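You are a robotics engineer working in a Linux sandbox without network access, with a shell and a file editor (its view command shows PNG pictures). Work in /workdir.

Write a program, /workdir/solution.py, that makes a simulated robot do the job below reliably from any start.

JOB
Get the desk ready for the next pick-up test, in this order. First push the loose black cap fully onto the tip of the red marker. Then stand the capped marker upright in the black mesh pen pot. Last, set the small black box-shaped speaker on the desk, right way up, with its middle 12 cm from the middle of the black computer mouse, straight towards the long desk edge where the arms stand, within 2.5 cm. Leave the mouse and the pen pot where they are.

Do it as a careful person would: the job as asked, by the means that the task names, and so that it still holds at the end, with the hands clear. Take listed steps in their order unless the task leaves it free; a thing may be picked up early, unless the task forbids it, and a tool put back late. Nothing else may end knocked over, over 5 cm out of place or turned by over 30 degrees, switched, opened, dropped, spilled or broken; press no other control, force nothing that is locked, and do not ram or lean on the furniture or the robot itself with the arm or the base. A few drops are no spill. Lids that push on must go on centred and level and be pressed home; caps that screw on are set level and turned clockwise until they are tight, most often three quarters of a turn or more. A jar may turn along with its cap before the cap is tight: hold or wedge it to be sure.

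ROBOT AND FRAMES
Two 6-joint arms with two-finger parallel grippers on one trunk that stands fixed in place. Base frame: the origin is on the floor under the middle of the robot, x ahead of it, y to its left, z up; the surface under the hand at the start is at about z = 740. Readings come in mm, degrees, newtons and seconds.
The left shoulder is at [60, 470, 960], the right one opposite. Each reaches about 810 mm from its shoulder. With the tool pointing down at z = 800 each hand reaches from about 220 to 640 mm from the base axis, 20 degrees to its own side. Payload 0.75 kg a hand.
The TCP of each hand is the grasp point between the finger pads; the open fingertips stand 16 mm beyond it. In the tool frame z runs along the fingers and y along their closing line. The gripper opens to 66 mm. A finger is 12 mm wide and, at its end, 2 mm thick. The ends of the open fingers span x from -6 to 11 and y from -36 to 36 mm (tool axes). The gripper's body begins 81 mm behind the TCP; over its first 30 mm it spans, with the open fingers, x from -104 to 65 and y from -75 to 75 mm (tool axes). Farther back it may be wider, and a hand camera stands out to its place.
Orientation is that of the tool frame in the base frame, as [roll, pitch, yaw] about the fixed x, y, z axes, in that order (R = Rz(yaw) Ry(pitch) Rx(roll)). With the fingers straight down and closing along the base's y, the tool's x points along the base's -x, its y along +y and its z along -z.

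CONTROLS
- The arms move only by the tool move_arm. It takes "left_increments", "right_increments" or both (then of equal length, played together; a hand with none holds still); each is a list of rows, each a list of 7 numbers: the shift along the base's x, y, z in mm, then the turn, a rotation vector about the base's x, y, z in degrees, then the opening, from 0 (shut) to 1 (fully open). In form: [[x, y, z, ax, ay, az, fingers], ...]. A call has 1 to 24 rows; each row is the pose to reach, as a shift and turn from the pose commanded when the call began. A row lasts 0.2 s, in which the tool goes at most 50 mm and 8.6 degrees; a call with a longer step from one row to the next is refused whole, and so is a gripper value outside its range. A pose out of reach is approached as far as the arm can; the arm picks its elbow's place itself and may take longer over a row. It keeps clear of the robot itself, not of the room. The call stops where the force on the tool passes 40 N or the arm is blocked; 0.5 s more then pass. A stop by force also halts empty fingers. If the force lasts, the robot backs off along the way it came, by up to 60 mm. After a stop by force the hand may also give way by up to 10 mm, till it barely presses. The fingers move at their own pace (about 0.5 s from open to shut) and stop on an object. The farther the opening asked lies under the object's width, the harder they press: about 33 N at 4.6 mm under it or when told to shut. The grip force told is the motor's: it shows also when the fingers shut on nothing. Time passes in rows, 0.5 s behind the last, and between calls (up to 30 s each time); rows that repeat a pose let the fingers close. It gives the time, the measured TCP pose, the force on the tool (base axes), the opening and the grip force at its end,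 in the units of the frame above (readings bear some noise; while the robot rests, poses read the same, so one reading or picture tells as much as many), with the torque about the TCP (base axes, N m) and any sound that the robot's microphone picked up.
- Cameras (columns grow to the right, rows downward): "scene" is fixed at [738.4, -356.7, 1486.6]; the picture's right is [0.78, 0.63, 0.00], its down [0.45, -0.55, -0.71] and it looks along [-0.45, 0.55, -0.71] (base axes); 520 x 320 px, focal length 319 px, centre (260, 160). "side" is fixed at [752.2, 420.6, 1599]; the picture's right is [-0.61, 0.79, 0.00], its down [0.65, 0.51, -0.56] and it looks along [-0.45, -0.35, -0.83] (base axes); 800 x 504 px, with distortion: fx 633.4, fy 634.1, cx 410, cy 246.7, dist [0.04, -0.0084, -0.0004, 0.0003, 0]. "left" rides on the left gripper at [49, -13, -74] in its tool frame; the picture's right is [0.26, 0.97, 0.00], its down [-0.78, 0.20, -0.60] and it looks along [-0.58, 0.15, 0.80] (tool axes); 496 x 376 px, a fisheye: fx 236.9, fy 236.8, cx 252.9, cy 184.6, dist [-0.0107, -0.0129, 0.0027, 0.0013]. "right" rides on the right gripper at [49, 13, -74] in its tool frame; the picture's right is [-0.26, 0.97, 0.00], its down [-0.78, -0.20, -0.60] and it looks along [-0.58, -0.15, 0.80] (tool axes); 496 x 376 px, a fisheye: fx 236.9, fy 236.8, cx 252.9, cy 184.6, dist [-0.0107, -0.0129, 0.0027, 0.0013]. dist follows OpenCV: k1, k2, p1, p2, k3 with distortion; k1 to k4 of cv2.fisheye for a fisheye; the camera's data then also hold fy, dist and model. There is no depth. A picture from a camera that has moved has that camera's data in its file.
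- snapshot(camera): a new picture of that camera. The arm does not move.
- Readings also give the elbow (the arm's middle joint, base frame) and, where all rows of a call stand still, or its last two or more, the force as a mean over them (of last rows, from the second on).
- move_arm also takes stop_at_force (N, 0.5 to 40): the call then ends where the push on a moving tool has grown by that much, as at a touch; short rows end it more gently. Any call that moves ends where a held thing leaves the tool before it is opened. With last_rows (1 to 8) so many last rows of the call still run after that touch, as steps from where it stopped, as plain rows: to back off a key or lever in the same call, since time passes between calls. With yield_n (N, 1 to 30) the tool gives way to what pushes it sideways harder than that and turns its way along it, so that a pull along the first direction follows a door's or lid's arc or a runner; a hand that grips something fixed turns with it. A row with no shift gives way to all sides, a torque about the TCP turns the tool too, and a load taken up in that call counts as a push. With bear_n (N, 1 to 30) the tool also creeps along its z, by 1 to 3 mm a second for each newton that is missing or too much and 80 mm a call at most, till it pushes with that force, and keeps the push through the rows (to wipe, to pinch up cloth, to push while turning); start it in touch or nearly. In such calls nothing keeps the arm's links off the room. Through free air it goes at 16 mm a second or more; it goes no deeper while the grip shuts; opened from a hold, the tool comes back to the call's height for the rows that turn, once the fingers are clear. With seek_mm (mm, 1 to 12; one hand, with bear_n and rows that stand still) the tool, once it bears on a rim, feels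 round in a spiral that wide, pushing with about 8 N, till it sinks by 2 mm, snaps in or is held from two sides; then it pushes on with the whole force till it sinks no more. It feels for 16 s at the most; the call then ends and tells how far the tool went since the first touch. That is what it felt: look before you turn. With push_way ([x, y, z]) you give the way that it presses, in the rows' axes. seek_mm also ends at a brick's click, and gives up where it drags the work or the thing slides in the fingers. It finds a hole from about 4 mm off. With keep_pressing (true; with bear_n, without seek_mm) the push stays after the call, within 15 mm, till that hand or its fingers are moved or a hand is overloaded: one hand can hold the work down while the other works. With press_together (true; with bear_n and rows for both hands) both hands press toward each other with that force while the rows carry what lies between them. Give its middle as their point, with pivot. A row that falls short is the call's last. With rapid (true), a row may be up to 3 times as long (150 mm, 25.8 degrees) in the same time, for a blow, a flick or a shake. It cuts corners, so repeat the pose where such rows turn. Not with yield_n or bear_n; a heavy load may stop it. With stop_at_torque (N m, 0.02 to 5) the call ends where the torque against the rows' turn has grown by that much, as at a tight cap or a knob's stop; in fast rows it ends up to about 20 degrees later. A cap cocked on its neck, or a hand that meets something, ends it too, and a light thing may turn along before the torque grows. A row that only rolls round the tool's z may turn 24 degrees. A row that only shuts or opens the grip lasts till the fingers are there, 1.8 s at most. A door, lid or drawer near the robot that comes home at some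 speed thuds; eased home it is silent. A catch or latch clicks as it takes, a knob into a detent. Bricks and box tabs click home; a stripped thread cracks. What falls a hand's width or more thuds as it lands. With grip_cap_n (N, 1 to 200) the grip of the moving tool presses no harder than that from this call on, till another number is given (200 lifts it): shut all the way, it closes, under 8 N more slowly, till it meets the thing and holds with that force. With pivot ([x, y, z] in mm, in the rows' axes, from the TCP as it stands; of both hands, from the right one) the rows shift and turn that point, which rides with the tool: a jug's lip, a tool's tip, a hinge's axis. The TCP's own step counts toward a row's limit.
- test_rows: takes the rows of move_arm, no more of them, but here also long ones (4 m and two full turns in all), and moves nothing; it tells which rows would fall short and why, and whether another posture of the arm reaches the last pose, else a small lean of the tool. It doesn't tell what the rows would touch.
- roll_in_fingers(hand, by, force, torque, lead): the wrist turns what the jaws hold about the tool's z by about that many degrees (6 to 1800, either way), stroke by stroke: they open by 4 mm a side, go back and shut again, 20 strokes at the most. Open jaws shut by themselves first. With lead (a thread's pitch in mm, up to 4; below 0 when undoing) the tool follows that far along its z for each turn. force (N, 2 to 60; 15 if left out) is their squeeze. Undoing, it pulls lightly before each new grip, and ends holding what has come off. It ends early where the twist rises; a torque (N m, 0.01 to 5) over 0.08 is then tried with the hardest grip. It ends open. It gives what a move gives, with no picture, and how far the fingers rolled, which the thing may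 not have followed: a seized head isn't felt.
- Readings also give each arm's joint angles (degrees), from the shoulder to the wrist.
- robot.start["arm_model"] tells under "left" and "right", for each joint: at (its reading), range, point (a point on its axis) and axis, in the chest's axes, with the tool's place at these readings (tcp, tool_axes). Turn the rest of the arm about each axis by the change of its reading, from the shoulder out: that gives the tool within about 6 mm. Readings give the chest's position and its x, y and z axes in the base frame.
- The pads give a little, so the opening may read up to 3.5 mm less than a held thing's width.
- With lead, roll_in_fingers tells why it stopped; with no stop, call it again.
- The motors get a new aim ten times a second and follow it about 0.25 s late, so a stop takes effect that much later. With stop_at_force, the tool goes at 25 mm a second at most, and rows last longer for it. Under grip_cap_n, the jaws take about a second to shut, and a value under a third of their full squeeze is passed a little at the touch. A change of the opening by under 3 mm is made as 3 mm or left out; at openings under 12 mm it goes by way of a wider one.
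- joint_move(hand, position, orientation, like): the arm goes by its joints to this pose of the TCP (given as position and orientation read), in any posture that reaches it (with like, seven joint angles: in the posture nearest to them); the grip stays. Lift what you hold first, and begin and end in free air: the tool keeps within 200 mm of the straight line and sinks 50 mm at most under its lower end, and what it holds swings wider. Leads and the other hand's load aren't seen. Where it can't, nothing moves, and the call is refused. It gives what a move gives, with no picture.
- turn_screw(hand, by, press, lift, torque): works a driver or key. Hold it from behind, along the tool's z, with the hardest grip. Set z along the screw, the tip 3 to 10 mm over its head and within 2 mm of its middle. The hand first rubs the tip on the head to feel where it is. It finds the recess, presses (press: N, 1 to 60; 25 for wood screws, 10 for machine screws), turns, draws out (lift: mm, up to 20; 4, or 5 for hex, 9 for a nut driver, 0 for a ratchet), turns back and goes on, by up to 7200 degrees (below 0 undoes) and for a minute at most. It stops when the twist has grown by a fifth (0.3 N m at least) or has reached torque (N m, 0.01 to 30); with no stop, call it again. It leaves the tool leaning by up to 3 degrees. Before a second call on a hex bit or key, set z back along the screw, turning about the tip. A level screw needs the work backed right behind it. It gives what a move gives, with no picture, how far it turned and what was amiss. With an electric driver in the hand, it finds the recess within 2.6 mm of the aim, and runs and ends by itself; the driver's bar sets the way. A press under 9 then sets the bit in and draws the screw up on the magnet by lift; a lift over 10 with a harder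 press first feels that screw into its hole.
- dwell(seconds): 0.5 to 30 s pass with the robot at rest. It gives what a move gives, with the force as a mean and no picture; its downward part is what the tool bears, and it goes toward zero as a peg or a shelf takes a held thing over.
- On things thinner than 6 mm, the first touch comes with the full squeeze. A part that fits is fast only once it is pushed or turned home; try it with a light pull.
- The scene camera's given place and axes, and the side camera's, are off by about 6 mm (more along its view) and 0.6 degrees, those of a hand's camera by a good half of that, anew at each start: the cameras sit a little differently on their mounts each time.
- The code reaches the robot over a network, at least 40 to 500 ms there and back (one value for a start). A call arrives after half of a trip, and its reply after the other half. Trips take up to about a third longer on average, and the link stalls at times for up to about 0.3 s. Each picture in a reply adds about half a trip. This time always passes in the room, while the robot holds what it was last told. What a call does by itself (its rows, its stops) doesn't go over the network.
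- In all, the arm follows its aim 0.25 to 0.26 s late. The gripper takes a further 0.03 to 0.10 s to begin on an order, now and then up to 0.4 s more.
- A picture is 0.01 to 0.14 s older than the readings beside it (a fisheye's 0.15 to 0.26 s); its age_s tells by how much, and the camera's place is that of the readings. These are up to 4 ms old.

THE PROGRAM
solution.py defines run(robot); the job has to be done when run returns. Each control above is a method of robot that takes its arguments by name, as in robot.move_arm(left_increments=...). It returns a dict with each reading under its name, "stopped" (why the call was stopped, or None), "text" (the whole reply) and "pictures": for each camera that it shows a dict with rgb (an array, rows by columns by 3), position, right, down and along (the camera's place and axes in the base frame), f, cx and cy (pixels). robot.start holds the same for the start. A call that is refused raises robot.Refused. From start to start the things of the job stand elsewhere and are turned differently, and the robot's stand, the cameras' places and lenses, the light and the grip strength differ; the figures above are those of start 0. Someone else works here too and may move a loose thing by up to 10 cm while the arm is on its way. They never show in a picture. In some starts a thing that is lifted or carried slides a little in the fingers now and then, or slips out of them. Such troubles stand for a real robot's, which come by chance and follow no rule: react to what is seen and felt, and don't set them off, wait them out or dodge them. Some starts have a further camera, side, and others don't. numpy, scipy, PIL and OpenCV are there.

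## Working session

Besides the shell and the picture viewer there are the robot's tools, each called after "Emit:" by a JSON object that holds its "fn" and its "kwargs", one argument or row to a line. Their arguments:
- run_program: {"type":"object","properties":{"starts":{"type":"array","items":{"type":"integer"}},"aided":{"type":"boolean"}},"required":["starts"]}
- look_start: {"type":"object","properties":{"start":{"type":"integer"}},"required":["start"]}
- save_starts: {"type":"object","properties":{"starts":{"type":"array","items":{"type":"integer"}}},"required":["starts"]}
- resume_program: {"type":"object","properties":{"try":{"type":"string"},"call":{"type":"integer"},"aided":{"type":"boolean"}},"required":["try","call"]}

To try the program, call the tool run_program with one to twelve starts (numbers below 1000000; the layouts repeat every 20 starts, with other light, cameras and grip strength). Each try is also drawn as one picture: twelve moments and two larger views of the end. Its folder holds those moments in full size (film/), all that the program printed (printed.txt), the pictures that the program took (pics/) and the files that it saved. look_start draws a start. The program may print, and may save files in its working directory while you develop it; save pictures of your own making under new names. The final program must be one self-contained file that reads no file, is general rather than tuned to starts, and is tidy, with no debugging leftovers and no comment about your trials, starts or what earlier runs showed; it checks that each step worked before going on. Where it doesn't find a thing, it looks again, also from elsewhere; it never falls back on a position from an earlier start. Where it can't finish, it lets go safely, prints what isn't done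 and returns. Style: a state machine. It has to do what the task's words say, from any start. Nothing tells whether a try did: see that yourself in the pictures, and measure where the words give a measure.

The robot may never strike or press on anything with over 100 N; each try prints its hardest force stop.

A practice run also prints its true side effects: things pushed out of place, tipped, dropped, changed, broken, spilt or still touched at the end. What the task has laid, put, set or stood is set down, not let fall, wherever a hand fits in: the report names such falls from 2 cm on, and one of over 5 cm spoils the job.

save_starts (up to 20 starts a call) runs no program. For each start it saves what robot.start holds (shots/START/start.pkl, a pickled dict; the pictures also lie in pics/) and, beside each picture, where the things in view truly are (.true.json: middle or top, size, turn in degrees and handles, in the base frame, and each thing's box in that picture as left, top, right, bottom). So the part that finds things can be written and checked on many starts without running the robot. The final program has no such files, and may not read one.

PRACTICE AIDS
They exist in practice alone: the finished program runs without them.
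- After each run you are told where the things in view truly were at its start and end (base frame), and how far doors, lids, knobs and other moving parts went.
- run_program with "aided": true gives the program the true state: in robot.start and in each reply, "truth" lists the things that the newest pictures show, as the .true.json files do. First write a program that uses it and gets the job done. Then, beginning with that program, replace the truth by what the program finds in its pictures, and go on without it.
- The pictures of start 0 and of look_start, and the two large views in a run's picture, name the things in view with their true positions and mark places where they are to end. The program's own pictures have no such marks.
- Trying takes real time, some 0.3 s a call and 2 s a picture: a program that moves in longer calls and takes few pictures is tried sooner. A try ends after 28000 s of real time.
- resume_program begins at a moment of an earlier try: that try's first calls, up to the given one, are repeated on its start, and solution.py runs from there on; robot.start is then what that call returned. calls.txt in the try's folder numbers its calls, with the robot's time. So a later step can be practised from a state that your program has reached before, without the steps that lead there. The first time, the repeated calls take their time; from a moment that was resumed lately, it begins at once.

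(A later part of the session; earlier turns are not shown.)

Emit:
{"fn": "run_program", "kwargs": {
  "starts": [40,41,46,52,58,59,60,61,62,63,64,65],
  "aided": true
}}

```text
start 40: the program ran to its end; ended at 786 s after 409 calls; force stops 0; side effects: none; picture: runs/041_start40/film.png
truly, at the start (base frame, mm): red marker middle [463.0, 50.0, 746.0], turned -90.0 degrees; pen pot middle [360.0, 299.0, 789.0], turned -23.0 degrees; small speaker middle [591.0, 209.0, 750.0], turned 121.0 degrees; desk top [645.0, -300.0, 740.0], turned -90.0 degrees; computer mouse middle [556.0, -44.0, 760.0], turned -89.0 degrees; mouse mat middle [570.0, 370.0, 742.0], turned -87.0 degrees; red marker cap middle [550.0, 30.0, 765.0], turned -90.0 degrees; main mouse button middle [582.0, -30.0, 763.0], turned to -0.0 degrees (shut 0.0, open 2.0); menu mouse button middle [586.0, -55.0, 762.0], turned to -0.0 degrees (shut 0.0, open 2.0); scroll wheel middle [587.0, -42.0, 761.0], turned to -0.0 degrees (shut 0.0, open 360.0)
truly, at the end (base frame, mm): red marker middle [358.0, 286.0, 807.0], turned -104.0 degrees; pen pot middle [360.0, 299.0, 789.0], turned -23.0 degrees; small speaker middle [436.0, -41.0, 750.0], turned -19.0 degrees; desk top [645.0, -300.0, 740.0], turned -90.0 degrees; computer mouse middle [557.0, -44.0, 760.0], turned -88.0 degrees; red marker cap middle [358.0, 286.0, 857.0], turned -120.0 degrees; mouse mat middle [570.0, 370.0, 742.0], turned -87.0 degrees; small usb plug middle [642.0, -312.0, 772.0], turned -2.0 degrees; menu mouse button middle [587.0, -56.0, 762.0], turned to -0.0 degrees (shut 0.0, open 2.0); scroll wheel middle [588.0, -43.0, 761.0], turned to -0.0 degrees (shut 0.0, open 360.0); main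 mouse button middle [583.0, -31.0, 763.0], turned to -0.0 degrees (shut 0.0, open 2.0); round power plug middle [695.0, -334.0, 774.0], turned -2.0 degrees; green circuit board middle [676.0, -393.0, 769.0], turned -92.0 degrees; first signal lead middle [584.0, -520.0, 779.0]; first lead plug middle [556.0, -526.0, 756.0], turned -70.0 degrees; board power socket middle [695.0, -350.0, 774.0], slid to 0.0 (shut 0.0, open 0.0)
truly, parts that move: main mouse button turns from 0 (shut) to 2 (open) degrees: -0 at the start, -0 to -0 on the way, -0 at the end; menu mouse button turns from 0 (shut) to 2 (open) degrees: -0 at the start, -0 to -0 on the way, -0 at the end; scroll wheel turns from 0 (shut) to 360 (open) degrees: -0 at the start, -0 to -0 on the way, -0 at the end; back arrow key slides from 0 (shut) to 2 (open) mm: -0 at the start, -0 to -0 on the way, -0 at the end; second alt key slides from 0 (shut) to 2 (open) mm: -0 at the start, -0 to -0 on the way, -0 at the end; down arrow key slides from 0 (shut) to 2 (open) mm: -0 at the start, -0 to -0 on the way, -0 at the end; second ctrl key slides from 0 (shut) to 2 (open) mm: -0 at the start, -0 to -0 on the way, -0 at the end; space key slides from 0 (shut) to 2 (open) mm: -0 at the start, -0 to -0 on the way, -0 at the end
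place_speaker: the speaker has slipped out of the left hand
The desk is ready.
410 calls, picks ['marker', 'cap', 'speaker', 'speaker', 'speaker', 'speaker'] pecks 1

start 41: the program ran to its end; ended at 536 s after 313 calls; force stops 0; side effects: none; picture: runs/041_start41/film.png
truly, at the start (base frame, mm): red marker middle [413.0, 0.0, 746.0], turned -90.0 degrees; pen pot middle [437.0, 79.0, 789.0], turned 167.0 degrees; small speaker middle [646.0, 113.0, 750.0], turned 170.0 degrees; desk top [595.0, -350.0, 740.0], turned -90.0 degrees; computer mouse middle [505.0, -84.0, 760.0], turned -89.0 degrees; red marker cap middle [500.0, -20.0, 765.0], turned -90.0 degrees; main mouse button middle [531.0, -71.0, 763.0], turned to -0.0 degrees (shut 0.0, open 2.0); menu mouse button middle [535.0, -96.0, 762.0], turned to -0.0 degrees (shut 0.0, open 2.0); scroll wheel middle [536.0, -83.0, 761.0], turned to -0.0 degrees (shut 0.0, open 360.0); mouse mat middle [520.0, 320.0, 742.0], turned -87.0 degrees
truly, at the end (base frame, mm): red marker middle [419.0, 62.0, 807.0], turned -138.0 degrees; pen pot middle [437.0, 79.0, 789.0], turned 167.0 degrees; small speaker middle [385.0, -88.0, 750.0], turned 144.0 degrees; desk top [595.0, -350.0, 740.0], turned -90.0 degrees; computer mouse middle [505.0, -84.0, 760.0], turned -89.0 degrees; red marker cap middle [413.0, 55.0, 856.0], turned -126.0 degrees; mouse mat middle [520.0, 320.0, 742.0], turned -87.0 degrees; menu mouse button middle [535.0, -96.0, 762.0], turned to -0.0 degrees (shut 0.0, open 2.0); scroll wheel middle [536.0, -83.0, 761.0], turned to -0.0 degrees (shut 0.0, open 360.0); main mouse button middle [531.0, -71.0, 763.0], turned to -0.0 degrees (shut 0.0, open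 2.0); small usb plug middle [592.0, -362.0, 772.0], turned -2.0 degrees; round power plug middle [645.0, -384.0, 774.0], turned -2.0 degrees; seventh lead plug middle [626.0, -438.0, 785.0], turned -92.0 degrees; eighth lead plug middle [619.0, -450.0, 785.0], turned -92.0 degrees; usb cable middle [665.0, -235.0, 747.0]; green circuit board middle [626.0, -443.0, 769.0], turned -92.0 degrees
truly, parts that move: main mouse button turns from 0 (shut) to 2 (open) degrees: -0 at the start, -0 to -0 on the way, -0 at the end; menu mouse button turns from 0 (shut) to 2 (open) degrees: -0 at the start, -0 to -0 on the way, -0 at the end; scroll wheel turns from 0 (shut) to 360 (open) degrees: -0 at the start, -0 to -0 on the way, -0 at the end; down arrow key slides from 0 (shut) to 2 (open) mm: -0 at the start, -0 to -0 on the way, -0 at the end; forward arrow key slides from 0 (shut) to 2 (open) mm: -0 at the start, -0 to -0 on the way, -0 at the end; back arrow key slides from 0 (shut) to 2 (open) mm: -0 at the start, -0 to -0 on the way, -0 at the end; second ctrl key slides from 0 (shut) to 2 (open) mm: -0 at the start, -0 to -0 on the way, -0 at the end; second alt key slides from 0 (shut) to 2 (open) mm: -0 at the start, -0 to -0 on the way, -0 at the end
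The desk is ready.
314 calls, picks ['marker', 'marker', 'cap', 'speaker'] pecks 1

start 46: the program ran to its end; ended at 470 s after 267 calls; force stops 0; side effects: none; picture: runs/041_start46/film.png
truly, at the start (base frame, mm): red marker middle [413.0, 50.0, 746.0], turned -90.0 degrees; pen pot middle [291.0, 280.0, 789.0], turned -48.0 degrees; small speaker middle [495.0, 214.0, 750.0], turned 103.0 degrees; desk top [595.0, -300.0, 740.0], turned -90.0 degrees; computer mouse middle [641.0, -59.0, 760.0], turned -89.0 degrees; red marker cap middle [500.0, 30.0, 765.0], turned -90.0 degrees; main mouse button middle [667.0, -45.0, 763.0], turned to -0.0 degrees (shut 0.0, open 2.0); menu mouse button middle [671.0, -70.0, 762.0], turned to -0.0 degrees (shut 0.0, open 2.0); scroll wheel middle [672.0, -57.0, 761.0], turned to -0.0 degrees (shut 0.0, open 360.0); small usb plug middle [592.0, -312.0, 772.0], turned -2.0 degrees; usb cable middle [665.0, -185.0, 747.0]
truly, at the end (base frame, mm): red marker middle [302.0, 288.0, 807.0], turned -137.0 degrees; pen pot middle [291.0, 280.0, 789.0], turned -48.0 degrees; small speaker middle [522.0, -56.0, 750.0], turned 120.0 degrees; desk top [595.0, -300.0, 740.0], turned -90.0 degrees; computer mouse middle [641.0, -59.0, 760.0], turned -89.0 degrees; red marker cap middle [302.0, 288.0, 857.0], turned -31.0 degrees; small usb plug middle [592.0, -312.0, 772.0], turned -2.0 degrees; mouse mat middle [520.0, 370.0, 742.0], turned -87.0 degrees; seventh lead plug middle [626.0, -389.0, 785.0], turned -92.0 degrees; round power plug middle [645.0, -334.0, 774.0], turned -2.0 degrees; green circuit board middle [626.0, -393.0, 769.0], turned -92.0 degrees; board power socket middle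 [645.0, -350.0, 774.0], slid to 0.0 (shut 0.0, open 0.0); first signal lead middle [534.0, -520.0, 779.0]; wide tape strip middle [550.0, -476.0, 740.0], turned -90.0 degrees; first lead plug middle [506.0, -526.0, 756.0], turned -70.0 degrees; usb cable middle [665.0, -185.0, 747.0]
truly, parts that move: main mouse button turns from 0 (shut) to 2 (open) degrees: -0 at the start, -0 to -0 on the way, -0 at the end; menu mouse button turns from 0 (shut) to 2 (open) degrees: -0 at the start, -0 to -0 on the way, -0 at the end; scroll wheel turns from 0 (shut) to 360 (open) degrees: -0 at the start, -0 to -0 on the way, -0 at the end; back arrow key slides from 0 (shut) to 2 (open) mm: -0 at the start, -0 to -0 on the way, -0 at the end; second alt key slides from 0 (shut) to 2 (open) mm: -0 at the start, -0 to -0 on the way, -0 at the end; down arrow key slides from 0 (shut) to 2 (open) mm: -0 at the start, -0 to -0 on the way, -0 at the end; second ctrl key slides from 0 (shut) to 2 (open) mm: -0 at the start, -0 to -0 on the way, -0 at the end; board power socket slides from 0 (shut) to 0 (open) mm: 0 at the start, 0 to 0 on the way, 0 at the end
fetch_parts: the fingers have not closed properly on the cap
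The desk is ready.
268 calls, picks ['marker', 'cap', 'cap', 'speaker'] pecks 3

start 52: the program ran to its end; ended at 591 s after 349 calls; force stops 0; side effects: none; picture: runs/041_start52/film.png
truly, at the start (base frame, mm): red marker middle [413.0, -50.0, 746.0], turned -90.0 degrees; pen pot middle [320.0, 239.0, 789.0], turned 173.0 degrees; small speaker middle [554.0, 105.0, 750.0], turned -147.0 degrees; desk top [595.0, -400.0, 740.0], turned -90.0 degrees; computer mouse middle [604.0, -84.0, 760.0], turned -89.0 degrees; red marker cap middle [500.0, -70.0, 765.0], turned -90.0 degrees; main mouse button middle [630.0, -71.0, 763.0], turned to -0.0 degrees (shut 0.0, open 2.0); menu mouse button middle [634.0, -96.0, 762.0], turned to -0.0 degrees (shut 0.0, open 2.0); scroll wheel middle [635.0, -83.0, 761.0], turned to -0.0 degrees (shut 0.0, open 360.0); mouse mat middle [520.0, 270.0, 742.0], turned -87.0 degrees
truly, at the end (base frame, mm): red marker middle [339.0, 250.0, 807.0], turned 26.0 degrees; pen pot middle [320.0, 239.0, 789.0], turned 173.0 degrees; small speaker middle [480.0, -91.0, 750.0], turned 155.0 degrees; desk top [595.0, -400.0, 740.0], turned -90.0 degrees; computer mouse middle [604.0, -84.0, 760.0], turned -89.0 degrees; red marker cap middle [349.0, 255.0, 856.0], turned -10.0 degrees; mouse mat middle [520.0, 270.0, 742.0], turned -87.0 degrees; small usb plug middle [592.0, -412.0, 772.0], turned -2.0 degrees; board usb socket middle [591.0, -449.0, 772.0], slid to 0.0 (shut 0.0, open 0.0); menu mouse button middle [634.0, -96.0, 762.0], turned to -0.0 degrees (shut 0.0, open 2.0); scroll wheel middle [635.0, -83.0, 761.0], turned to -0.0 degrees (shut 0.0, open 360.0); main mouse button middle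 [630.0, -71.0, 763.0], turned to -0.0 degrees (shut 0.0, open 2.0); usb cable middle [665.0, -285.0, 747.0]; round power plug middle [645.0, -434.0, 774.0], turned -2.0 degrees; board power socket middle [645.0, -450.0, 774.0], slid to 0.0 (shut 0.0, open 0.0); seventh lead plug middle [626.0, -488.0, 785.0], turned -92.0 degrees
truly, parts that move: main mouse button turns from 0 (shut) to 2 (open) degrees: -0 at the start, -0 to -0 on the way, -0 at the end; menu mouse button turns from 0 (shut) to 2 (open) degrees: -0 at the start, -0 to -0 on the way, -0 at the end; scroll wheel turns from 0 (shut) to 360 (open) degrees: -0 at the start, -0 to -0 on the way, -0 at the end; back arrow key slides from 0 (shut) to 2 (open) mm: -0 at the start, -0 to -0 on the way, -0 at the end; second alt key slides from 0 (shut) to 2 (open) mm: -0 at the start, -0 to -0 on the way, -0 at the end; down arrow key slides from 0 (shut) to 2 (open) mm: -0 at the start, -0 to -0 on the way, -0 at the end; second ctrl key slides from 0 (shut) to 2 (open) mm: -0 at the start, -0 to -0 on the way, -0 at the end; board power socket slides from 0 (shut) to 0 (open) mm: 0 at the start, 0 to 0 on the way, 0 at the end
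fetch_parts: the marker is not where it was
cap_marker: the hand cameras do not show both the cap and the marker
cap_marker: the hand cameras do not show both the cap and the marker
The desk is ready.
350 calls, picks ['marker', 'cap', 'speaker'] pecks 2

start 58: the program ran to its end; ended at 475 s after 291 calls; force stops 0; side effects: none; picture: runs/041_start58/film.png
truly, at the start (base frame, mm): red marker middle [413.0, -50.0, 746.0], turned -90.0 degrees; pen pot middle [405.0, 29.0, 789.0], turned -83.0 degrees; small speaker middle [632.0, 80.0, 750.0], turned 54.0 degrees; desk top [595.0, -400.0, 740.0], turned -90.0 degrees; computer mouse middle [467.0, -124.0, 760.0], turned -89.0 degrees; menu mouse button middle [497.0, -136.0, 762.0], turned to -0.0 degrees (shut 0.0, open 2.0); scroll wheel middle [498.0, -123.0, 761.0], turned to -0.0 degrees (shut 0.0, open 360.0); main mouse button middle [493.0, -111.0, 763.0], turned to -0.0 degrees (shut 0.0, open 2.0); red marker cap middle [500.0, -70.0, 765.0], turned -90.0 degrees; small usb plug middle [592.0, -412.0, 772.0], turned -2.0 degrees; mouse mat middle [520.0, 270.0, 742.0], turned -87.0 degrees; usb cable middle [665.0, -285.0, 747.0]; round power plug middle [645.0, -434.0, 774.0], turned -2.0 degrees; board power socket middle [645.0, -450.0, 774.0], slid to 0.0 (shut 0.0, open 0.0); seventh lead plug middle [626.0, -488.0, 785.0], turned -92.0 degrees; eighth lead plug middle [619.0, -500.0, 785.0], turned -92.0 degrees
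truly, at the end (base frame, mm): red marker middle [407.0, 3.0, 807.0], turned -88.0 degrees; pen pot middle [405.0, 28.0, 789.0], turned -84.0 degrees; small speaker middle [343.0, -125.0, 750.0], turned 38.0 degrees; desk top [595.0, -400.0, 740.0], turned -90.0 degrees; computer mouse middle [467.0, -124.0, 760.0], turned -89.0 degrees; red marker cap middle [408.0, -5.0, 857.0], turned -72.0 degrees; menu mouse button middle [497.0, -136.0, 762.0], turned to -0.0 degrees (shut 0.0, open 2.0); scroll wheel middle [498.0, -123.0, 761.0], turned to -0.0 degrees (shut 0.0, open 360.0); main mouse button middle [493.0, -111.0, 763.0], turned to -0.0 degrees (shut 0.0, open 2.0); mouse mat middle [520.0, 270.0, 742.0], turned -87.0 degrees; small usb plug middle [592.0, -412.0, 772.0], turned -2.0 degrees; usb cable middle [665.0, -285.0, 747.0]; round power plug middle [645.0, -434.0, 774.0], turned -2.0 degrees; board power socket middle [645.0, -450.0, 774.0], slid to 0.0 (shut 0.0, open 0.0); seventh lead plug middle [626.0, -488.0, 785.0], turned -92.0 degrees; eighth lead plug middle [619.0, -500.0, 785.0], turned -92.0 degrees
truly, parts that move: menu mouse button turns from 0 (shut) to 2 (open) degrees: -0 at the start, -0 to -0 on the way, -0 at the end; scroll wheel turns from 0 (shut) to 360 (open) degrees: -0 at the start, -0 to -0 on the way, -0 at the end; main mouse button turns from 0 (shut) to 2 (open) degrees: -0 at the start, -0 to -0 on the way, -0 at the end; board power socket slides from 0 (shut) to 0 (open) mm: 0 at the start, 0 to 0 on the way, 0 at the end; down arrow key slides from 0 (shut) to 2 (open) mm: -0 at the start, -0 to -0 on the way, -0 at the end; back arrow key slides from 0 (shut) to 2 (open) mm: -0 at the start, -0 to -0 on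 the way, -0 at the end; forward arrow key slides from 0 (shut) to 2 (open) mm: -0 at the start, -0 to -0 on the way, -0 at the end; second ctrl key slides from 0 (shut) to 2 (open) mm: -0 at the start, -0 to -0 on the way, -0 at the end
The desk is ready.
292 calls, picks ['marker', 'marker', 'cap', 'speaker'] pecks 1

start 59: the program ran to its end; ended at 463 s after 295 calls; force stops 0; side effects: none; picture: runs/041_start59/film.png
truly, at the start (base frame, mm): red marker middle [463.0, 0.0, 746.0], turned -90.0 degrees; pen pot middle [392.0, 183.0, 789.0], turned -180.0 degrees; small speaker middle [483.0, 158.0, 750.0], turned -125.0 degrees; desk top [645.0, -350.0, 740.0], turned -90.0 degrees; computer mouse middle [561.0, -104.0, 760.0], turned -89.0 degrees; red marker cap middle [550.0, -20.0, 765.0], turned -90.0 degrees; main mouse button middle [587.0, -90.0, 763.0], turned to -0.0 degrees (shut 0.0, open 2.0); menu mouse button middle [591.0, -115.0, 762.0], turned to -0.0 degrees (shut 0.0, open 2.0); scroll wheel middle [592.0, -102.0, 761.0], turned to -0.0 degrees (shut 0.0, open 360.0); mouse mat middle [570.0, 320.0, 742.0], turned -87.0 degrees
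truly, at the end (base frame, mm): red marker middle [412.0, 195.0, 807.0], turned 28.0 degrees; pen pot middle [392.0, 183.0, 789.0], turned -180.0 degrees; small speaker middle [443.0, -103.0, 750.0], turned -19.0 degrees; desk top [645.0, -350.0, 740.0], turned -90.0 degrees; computer mouse middle [561.0, -104.0, 760.0], turned -89.0 degrees; red marker cap middle [421.0, 200.0, 856.0], turned -39.0 degrees; mouse mat middle [570.0, 320.0, 742.0], turned -87.0 degrees; menu mouse button middle [591.0, -115.0, 762.0], turned to -0.0 degrees (shut 0.0, open 2.0); scroll wheel middle [592.0, -102.0, 761.0], turned to -0.0 degrees (shut 0.0, open 360.0); main mouse button middle [587.0, -90.0, 763.0], turned to -0.0 degrees (shut 0.0, open 2.0); small usb plug middle [642.0, -362.0, 772.0], turned -2.0 degrees
truly, parts that move: main mouse button turns from 0 (shut) to 2 (open) degrees: -0 at the start, -0 to -0 on the way, -0 at the end; menu mouse button turns from 0 (shut) to 2 (open) degrees: -0 at the start, -0 to -0 on the way, -0 at the end; scroll wheel turns from 0 (shut) to 360 (open) degrees: -0 at the start, -0 to -0 on the way, -0 at the end; back arrow key slides from 0 (shut) to 2 (open) mm: -0 at the start, -0 to -0 on the way, -0 at the end; second alt key slides from 0 (shut) to 2 (open) mm: -0 at the start, -0 to -0 on the way, -0 at the end; second ctrl key slides from 0 (shut) to 2 (open) mm: -0 at the start, -0 to -0 on the way, -0 at the end; space key slides from 0 (shut) to 2 (open) mm: -0 at the start, -0 to -0 on the way, -0 at the end; board power socket slides from 0 (shut) to 0 (open) mm: 0 at the start, 0 to 0 on the way, 0 at the end
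The desk is ready.
296 calls, picks ['marker', 'cap', 'speaker', 'speaker'] pecks 1

start 60: the program ran to its end; ended at 991 s after 680 calls; force stops 0; side effects: red marker/cap is still touched; picture: runs/041_start60/film.png
truly, at the start (base frame, mm): red marker middle [463.0, 50.0, 746.0], turned -90.0 degrees; pen pot middle [360.0, 299.0, 789.0], turned -23.0 degrees; small speaker middle [591.0, 209.0, 750.0], turned 121.0 degrees; desk top [645.0, -300.0, 740.0], turned -90.0 degrees; computer mouse middle [556.0, -43.0, 760.0], turned -89.0 degrees; red marker cap middle [550.0, 30.0, 765.0], turned -90.0 degrees; main mouse button middle [582.0, -30.0, 763.0], turned to -0.0 degrees (shut 0.0, open 2.0); menu mouse button middle [586.0, -55.0, 762.0], turned to -0.0 degrees (shut 0.0, open 2.0); scroll wheel middle [587.0, -42.0, 761.0], turned to -0.0 degrees (shut 0.0, open 360.0); mouse mat middle [570.0, 370.0, 742.0], turned -87.0 degrees
truly, at the end (base frame, mm): red marker middle [349.0, -204.0, 746.0], turned -168.0 degrees; pen pot middle [359.0, 300.0, 789.0], turned -23.0 degrees; small speaker middle [605.0, 215.0, 750.0], turned 125.0 degrees; desk top [645.0, -300.0, 740.0], turned -90.0 degrees; computer mouse middle [556.0, -43.0, 760.0], turned -89.0 degrees; red marker cap middle [8.0, 413.0, 950.0], turned -31.0 degrees; first signal lead middle [584.0, -520.0, 779.0]; second signal lead middle [585.0, -553.0, 789.0]; wide tape strip middle [601.0, -476.0, 740.0], turned -90.0 degrees; wired breadboard middle [576.0, -544.0, 744.0], turned -70.0 degrees; plain tape flag middle [628.0, -502.0, 781.0], turned -107.0 degrees; sixth signal lead middle [542.0, -622.0, 750.0]; input tape flag middle [633.0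, -564.0, 817.0], turned -92.0 degrees; small usb plug middle [642.0, -312.0, 772.0], turned -2.0 degrees; left carton flap middle [602.0, -627.0, 811.0], turned to -0.0 degrees (shut 180.0, open 0.0); front carton flap middle [528.0, -713.0, 825.0], turned to 25.0 degrees (shut 180.0, open 0.0)
truly, parts that move: main mouse button turns from 0 (shut) to 2 (open) degrees: -0 at the start, -0 to -0 on the way, -0 at the end; menu mouse button turns from 0 (shut) to 2 (open) degrees: -0 at the start, -0 to -0 on the way, -0 at the end; scroll wheel turns from 0 (shut) to 360 (open) degrees: -0 at the start, -0 to -0 on the way, -0 at the end; back arrow key slides from 0 (shut) to 2 (open) mm: -0 at the start, -0 to -0 on the way, -0 at the end; down arrow key slides from 0 (shut) to 2 (open) mm: -0 at the start, -0 to -0 on the way, -0 at the end; space key slides from 0 (shut) to 2 (open) mm: -0 at the start, -0 to -0 on the way, -0 at the end; forward arrow key slides from 0 (shut) to 2 (open) mm: -0 at the start, -0 to -0 on the way, -0 at the end; up arrow key slides from 0 (shut) to 2 (open) mm: -0 at the start, -0 to -0 on the way, -0 at the end
cap_marker: the cap does not come into line with the marker
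cap_marker: the left hand does not get to its place
cap_marker: the left hand does not get to its place
cap_marker: the left hand does not get to its place
cap_marker: the left hand does not get to its place
cap_marker: the left hand does not get to its place
cap_marker: the left wrist cannot follow a straight move
cap_marker: the left hand does not get to its place
cap_marker: the left hand does not get to its place
cap_marker: the left hand does not get to its place
cap_marker: the left hand does not get to its place
cap_marker: the left wrist cannot follow a straight move
cap_marker: the left hand does not get to its place
cap_marker: the left hand does not get to its place
give_up: the left hand does not get to its place
Not done: capping the marker; standing the marker in the pot; setting the speaker down before the mouse
681 calls, picks ['marker', 'cap'] pecks 0

start 61: the program ran to its end; ended at 491 s after 311 calls; force stops 0; side effects: none; picture: runs/041_start61/film.png
truly, at the start (base frame, mm): red marker middle [413.0, 0.0, 746.0], turned -90.0 degrees; pen pot middle [437.0, 79.0, 789.0], turned 167.0 degrees; small speaker middle [646.0, 113.0, 750.0], turned 170.0 degrees; computer mouse middle [505.0, -84.0, 760.0], turned -89.0 degrees; red marker cap middle [500.0, -20.0, 765.0], turned -90.0 degrees; main mouse button middle [531.0, -71.0, 763.0], turned to -0.0 degrees (shut 0.0, open 2.0); menu mouse button middle [535.0, -96.0, 762.0], turned to -0.0 degrees (shut 0.0, open 2.0); scroll wheel middle [536.0, -83.0, 761.0], turned to -0.0 degrees (shut 0.0, open 360.0); mouse mat middle [520.0, 320.0, 742.0], turned -87.0 degrees; usb cable middle [665.0, -235.0, 747.0]
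truly, at the end (base frame, mm): red marker middle [428.0, 57.0, 807.0], turned -100.0 degrees; pen pot middle [437.0, 78.0, 789.0], turned 167.0 degrees; small speaker middle [396.0, -80.0, 750.0], turned 155.0 degrees; desk top [595.0, -350.0, 740.0], turned -90.0 degrees; computer mouse middle [505.0, -84.0, 760.0], turned -89.0 degrees; red marker cap middle [424.0, 48.0, 856.0], turned -98.0 degrees; menu mouse button middle [535.0, -96.0, 762.0], turned to -0.0 degrees (shut 0.0, open 2.0); mouse mat middle [520.0, 320.0, 742.0], turned -87.0 degrees; scroll wheel middle [536.0, -83.0, 761.0], turned to -0.0 degrees (shut 0.0, open 360.0); main mouse button middle [531.0, -71.0, 763.0], turned to -0.0 degrees (shut 0.0, open 2.0); small usb plug middle [592.0, -362.0, 772.0], turned -2.0 degrees; seventh lead plug middle [626.0, -438.0, 785.0], turned -92.0 degrees; usb cable middle [665.0, -235.0, 747.0]; eighth lead plug middle [619.0, -450.0, 785.0], turned -92.0 degrees; board power socket middle [645.0, -400.0, 774.0], slid to 0.0 (shut 0.0, open 0.0); green circuit board middle [626.0, -443.0, 769.0], turned -92.0 degrees
truly, parts that move: main mouse button turns from 0 (shut) to 2 (open) degrees: -0 at the start, -0 to -0 on the way, -0 at the end; menu mouse button turns from 0 (shut) to 2 (open) degrees: -0 at the start, -0 to -0 on the way, -0 at the end; scroll wheel turns from 0 (shut) to 360 (open) degrees: -0 at the start, -0 to -0 on the way, -0 at the end; board power socket slides from 0 (shut) to 0 (open) mm: 0 at the start, 0 to 0 on the way, 0 at the end; left carton flap turns from 180 (shut) to 0 (open) degrees: -0 at the start, -0 to -0 on the way, -0 at the end; second ctrl key slides from 0 (shut) to 2 (open) mm: -0 at the start, -0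 to -0 on the way, -0 at the end; up arrow key slides from 0 (shut) to 2 (open) mm: -0 at the start, -0 to -0 on the way, -0 at the end; page down key slides from 0 (shut) to 2 (open) mm: -0 at the start, -0 to -0 on the way, -0 at the end
The desk is ready.
312 calls, picks ['marker', 'marker', 'cap', 'speaker'] pecks 1

start 62: the program ran to its end; ended at 608 s after 356 calls; force stops 2, the hardest at 40 N; side effects: none; picture: runs/041_start62/film.png
truly, at the start (base frame, mm): red marker middle [413.0, 50.0, 746.0], turned -90.0 degrees; pen pot middle [408.0, 158.0, 789.0], turned -68.0 degrees; small speaker middle [608.0, 171.0, 750.0], turned 144.0 degrees; desk top [595.0, -300.0, 740.0], turned -90.0 degrees; computer mouse middle [468.0, -105.0, 760.0], turned -89.0 degrees; main mouse button middle [494.0, -92.0, 763.0], turned to -0.0 degrees (shut 0.0, open 2.0); menu mouse button middle [498.0, -117.0, 762.0], turned to -0.0 degrees (shut 0.0, open 2.0); scroll wheel middle [499.0, -104.0, 761.0], turned to -0.0 degrees (shut 0.0, open 360.0); red marker cap middle [500.0, 30.0, 765.0], turned -90.0 degrees; mouse mat middle [520.0, 370.0, 742.0], turned -87.0 degrees; small usb plug middle [592.0, -312.0, 772.0], turned -2.0 degrees; usb cable middle [665.0, -185.0, 747.0]
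truly, at the end (base frame, mm): red marker middle [395.0, 72.0, 807.0], turned -107.0 degrees; pen pot middle [398.0, 81.0, 789.0], turned -65.0 degrees; small speaker middle [347.0, -99.0, 750.0], turned -32.0 degrees; desk top [595.0, -300.0, 740.0], turned -90.0 degrees; computer mouse middle [468.0, -105.0, 760.0], turned -89.0 degrees; red marker cap middle [395.0, 72.0, 857.0], turned -87.0 degrees; menu mouse button middle [498.0, -117.0, 762.0], turned to -0.0 degrees (shut 0.0, open 2.0); scroll wheel middle [499.0, -104.0, 761.0], turned to -0.0 degrees (shut 0.0, open 360.0); main mouse button middle [494.0, -92.0, 763.0], turned to -0.0 degrees (shut 0.0, open 2.0); mouse mat middle [520.0, 370.0, 742.0], turned -87.0 degrees; small usb plug middle [592.0, -312.0, 772.0], turned -2.0 degrees; round power plug middle [645.0, -334.0, 774.0], turned -2.0 degrees; green circuit board middle [626.0, -393.0, 769.0], turned -92.0 degrees; board power socket middle [645.0, -350.0, 774.0], slid to 0.0 (shut 0.0, open 0.0); first signal lead middle [534.0, -520.0, 779.0]; wide tape strip middle [551.0, -476.0, 740.0], turned -90.0 degrees
truly, parts that move: main mouse button turns from 0 (shut) to 2 (open) degrees: -0 at the start, -0 to -0 on the way, -0 at the end; menu mouse button turns from 0 (shut) to 2 (open) degrees: -0 at the start, -0 to -0 on the way, -0 at the end; scroll wheel turns from 0 (shut) to 360 (open) degrees: -0 at the start, -0 to -0 on the way, -0 at the end; board power socket slides from 0 (shut) to 0 (open) mm: 0 at the start, 0 to 0 on the way, 0 at the end; back arrow key slides from 0 (shut) to 2 (open) mm: -0 at the start, -0 to -0 on the way, -0 at the end; second alt key slides from 0 (shut) to 2 (open) mm: -0 at the start, -0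 to -0 on the way, -0 at the end; down arrow key slides from 0 (shut) to 2 (open) mm: -0 at the start, -0 to -0 on the way, -0 at the end; second ctrl key slides from 0 (shut) to 2 (open) mm: -0 at the start, -0 to -0 on the way, -0 at the end
fetch_parts: stopped in row 2 (left hand): the force on the tool passed its limit at 40 N (the readings are from after the stop); the commanded pose is now the measured one
survey: stopped in row 14 (left hand): the force on the tool passed its limit at 40 N (the readings are from after the stop); the commanded pose is now the measured one
The desk is ready.
357 calls, picks ['marker', 'cap', 'speaker', 'speaker'] pecks 6

start 63: the program ran to its end; ended at 725 s after 426 calls; force stops 0; side effects: none; picture: runs/041_start63/film.png
truly, at the start (base frame, mm): red marker middle [413.0, 0.0, 746.0], turned -90.0 degrees; pen pot middle [324.0, 212.0, 789.0], turned 33.0 degrees; small speaker middle [645.0, 99.0, 750.0], turned -97.0 degrees; desk top [595.0, -350.0, 740.0], turned -90.0 degrees; computer mouse middle [637.0, -137.0, 760.0], turned -89.0 degrees; red marker cap middle [500.0, -20.0, 765.0], turned -90.0 degrees; main mouse button middle [663.0, -124.0, 763.0], turned to -0.0 degrees (shut 0.0, open 2.0); menu mouse button middle [667.0, -149.0, 762.0], turned to -0.0 degrees (shut 0.0, open 2.0); scroll wheel middle [668.0, -136.0, 761.0], turned to -0.0 degrees (shut 0.0, open 360.0); small usb plug middle [592.0, -362.0, 772.0], turned -2.0 degrees; mouse mat middle [520.0, 320.0, 742.0], turned -87.0 degrees; usb cable middle [665.0, -235.0, 747.0]
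truly, at the end (base frame, mm): red marker middle [338.0, 219.0, 807.0], turned 11.0 degrees; pen pot middle [324.0, 212.0, 789.0], turned 33.0 degrees; small speaker middle [645.0, 99.0, 750.0], turned -97.0 degrees; desk top [595.0, -350.0, 740.0], turned -90.0 degrees; computer mouse middle [637.0, -137.0, 760.0], turned -89.0 degrees; red marker cap middle [338.0, 219.0, 857.0], turned -46.0 degrees; mouse mat middle [520.0, 320.0, 742.0], turned -87.0 degrees; first signal lead middle [534.0, -570.0, 779.0]; first lead plug middle [506.0, -576.0, 756.0], turned -70.0 degrees; small usb plug middle [592.0, -362.0, 772.0], turned -2.0 degrees; second signal lead middle [535.0, -603.0, 789.0]; wide tape strip middle [551.0, -526.0, 740.0], turned -90.0 degrees; plain tape flag middle [578.0, -552.0, 781.0], turned -107.0 degrees; fourth lead plug middle [538.0, -579.0, 756.0], turned -70.0 degrees; wired breadboard middle [526.0, -594.0, 744.0], turned -70.0 degrees; green circuit board middle [626.0, -443.0, 769.0], turned -92.0 degrees
truly, parts that move: main mouse button turns from 0 (shut) to 2 (open) degrees: -0 at the start, -0 to -0 on the way, -0 at the end; menu mouse button turns from 0 (shut) to 2 (open) degrees: -0 at the start, -0 to -0 on the way, -0 at the end; scroll wheel turns from 0 (shut) to 360 (open) degrees: -0 at the start, -0 to -0 on the way, -0 at the end; back arrow key slides from 0 (shut) to 2 (open) mm: -0 at the start, -0 to -0 on the way, -0 at the end; second alt key slides from 0 (shut) to 2 (open) mm: -0 at the start, -0 to -0 on the way, -0 at the end; down arrow key slides from 0 (shut) to 2 (open) mm: -0 at the start, -0 to -0 on the way, -0 at the end; second ctrl key slides from 0 (shut) to 2 (open) mm: -0 at the start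, -0 to -0 on the way, -0 at the end; space key slides from 0 (shut) to 2 (open) mm: -0 at the start, -0 to -0 on the way, -0 at the end
fetch_speaker: the speaker is not where it was
fetch_speaker: the speaker is not where it was
fetch_speaker: the speaker is not where it was
fetch_speaker: the speaker is not where it was
fetch_speaker: the speaker is not where it was
fetch_speaker: the speaker is not where it was
fetch_speaker: the speaker is not where it was
fetch_speaker: the speaker is not where it was
fetch_speaker: the speaker is not where it was
fetch_speaker: the speaker is not where it was
fetch_speaker: the speaker is not where it was
fetch_speaker: the speaker is not where it was
fetch_speaker: the speaker is not where it was
fetch_speaker: the speaker is not where it was
Not done: setting the speaker down before the mouse
427 calls, picks ['marker', 'cap'] pecks 1

start 64: the program ran to its end; ended at 504 s after 305 calls; force stops 1, the hardest at 40 N; side effects: none; picture: runs/041_start64/film.png
truly, at the start (base frame, mm): red marker middle [463.0, 50.0, 746.0], turned -90.0 degrees; pen pot middle [325.0, 84.0, 789.0], turned 171.0 degrees; small speaker middle [510.0, 162.0, 750.0], turned 103.0 degrees; desk top [645.0, -300.0, 740.0], turned -90.0 degrees; computer mouse middle [677.0, 40.0, 760.0], turned -89.0 degrees; red marker cap middle [550.0, 30.0, 765.0], turned -90.0 degrees; mouse mat middle [570.0, 370.0, 742.0], turned -87.0 degrees
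truly, at the end (base frame, mm): red marker middle [312.0, 64.0, 807.0], turned -120.0 degrees; pen pot middle [325.0, 84.0, 789.0], turned 171.0 degrees; small speaker middle [557.0, 40.0, 750.0], turned 162.0 degrees; desk top [645.0, -300.0, 740.0], turned -90.0 degrees; computer mouse middle [677.0, 40.0, 760.0], turned -89.0 degrees; red marker cap middle [307.0, 56.0, 856.0], turned -148.0 degrees; mouse mat middle [570.0, 370.0, 742.0], turned -87.0 degrees; small usb plug middle [642.0, -312.0, 772.0], turned -2.0 degrees; first signal lead middle [584.0, -520.0, 779.0]; round power plug middle [695.0, -334.0, 774.0], turned -2.0 degrees; first lead plug middle [556.0, -526.0, 756.0], turned -70.0 degrees; green circuit board middle [676.0, -393.0, 769.0], turned -92.0 degrees; wide tape strip middle [600.0, -476.0, 740.0], turned -90.0 degrees; board power socket middle [695.0, -350.0, 774.0], slid to 0.0 (shut 0.0, open 0.0)
truly, parts that move: left carton flap turns from 180 (shut) to 0 (open) degrees: -0 at the start, -0 to -0 on the way, -0 at the end; front carton flap turns from 180 (shut) to 0 (open) degrees: 25 at the start, 25 to 25 on the way, 25 at the end; main mouse button turns from 0 (shut) to 2 (open) degrees: -0 at the start, -0 to -0 on the way, -0 at the end; scroll wheel turns from 0 (shut) to 360 (open) degrees: -0 at the start, -0 to -0 on the way, -0 at the end; menu mouse button turns from 0 (shut) to 2 (open) degrees: -0 at the start, -0 to -0 on the way, -0 at the end; back arrow key slides from 0 (shut) to 2 (open) mm: -0 at the start, -0 to -0 on the way, -0 at the end; second alt key slides from 0 (shut) to 2 (open) mm: -0 at the start, -0 to -0 on the way, -0 at the end; space key slides from 0 (shut) to 2 (open) mm: -0 at the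 start, -0 to -0 on the way, -0 at the end
pass_on: stopped in row 15 (left hand): the force on the tool passed its limit at 40 N (the readings are from after the stop); the commanded pose is now the measured one
The desk is ready.
306 calls, picks ['marker', 'marker', 'cap', 'speaker'] pecks 3

start 65: the program ran to its end; ended at 680 s after 417 calls; force stops 0; side effects: none; picture: runs/041_start65/film.png
truly, at the start (base frame, mm): red marker middle [413.0, -50.0, 746.0], turned -90.0 degrees; pen pot middle [375.0, 90.0, 789.0], turned -26.0 degrees; small speaker middle [578.0, 1.0, 750.0], turned -27.0 degrees; desk top [595.0, -400.0, 740.0], turned -90.0 degrees; computer mouse middle [640.0, -104.0, 760.0], turned -89.0 degrees; red marker cap middle [500.0, -70.0, 765.0], turned -90.0 degrees; mouse mat middle [520.0, 270.0, 742.0], turned -87.0 degrees; small usb plug middle [592.0, -412.0, 772.0], turned -2.0 degrees; menu mouse button middle [670.0, -115.0, 762.0], turned to -0.0 degrees (shut 0.0, open 2.0); main mouse button middle [666.0, -90.0, 763.0], turned to -0.0 degrees (shut 0.0, open 2.0); scroll wheel middle [671.0, -102.0, 761.0], turned to -0.0 degrees (shut 0.0, open 360.0); usb cable middle [665.0, -285.0, 747.0]; round power plug middle [645.0, -434.0, 774.0], turned -2.0 degrees
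truly, at the end (base frame, mm): red marker middle [367.0, 69.0, 807.0], turned -108.0 degrees; pen pot middle [375.0, 90.0, 789.0], turned -26.0 degrees; small speaker middle [515.0, -103.0, 750.0], turned -107.0 degrees; desk top [595.0, -400.0, 740.0], turned -90.0 degrees; computer mouse middle [640.0, -104.0, 760.0], turned -89.0 degrees; red marker cap middle [363.0, 58.0, 856.0], turned -129.0 degrees; mouse mat middle [520.0, 270.0, 742.0], turned -87.0 degrees; small usb plug middle [592.0, -412.0, 772.0], turned -2.0 degrees; usb cable middle [665.0, -285.0, 747.0]; menu mouse button middle [670.0, -115.0, 762.0], turned to -0.0 degrees (shut 0.0, open 2.0); round power plug middle [645.0, -434.0, 774.0], turned -2.0 degrees; main mouse button middle [666.0, -90.0, 763.0], turned to -0.0 degrees (shut 0.0, open 2.0); scroll wheel middle [671.0, -102.0, 761.0], turned to -0.0 degrees (shut 0.0, open 360.0); board power socket middle [645.0, -450.0, 774.0], slid to 0.0 (shut 0.0, open 0.0)
truly, parts that move: menu mouse button turns from 0 (shut) to 2 (open) degrees: -0 at the start, -0 to -0 on the way, -0 at the end; main mouse button turns from 0 (shut) to 2 (open) degrees: -0 at the start, -0 to -0 on the way, -0 at the end; scroll wheel turns from 0 (shut) to 360 (open) degrees: -0 at the start, -0 to -0 on the way, -0 at the end; board power socket slides from 0 (shut) to 0 (open) mm: 0 at the start, 0 to 0 on the way, 0 at the end; second alt key slides from 0 (shut) to 2 (open) mm: -0 at the start, -0 to -0 on the way, -0 at the end; second ctrl key slides from 0 (shut) to 2 (open) mm: -0 at the start, -0 to -0 on the way, -0 at the end; space key slides from 0 (shut) to 2 (open) mm: -0 at the start, -0 to -0 on the way, -0 at the end; alt key slides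 from 0 (shut) to 2 (open) mm: -0 at the start, -0 to -0 on the way, -0 at the end
fetch_parts: moved meanwhile: marker
cap_marker: the cap does not come into line with the marker
The desk is ready.
418 calls, picks ['marker', 'marker', 'cap', 'speaker'] pecks 1
```

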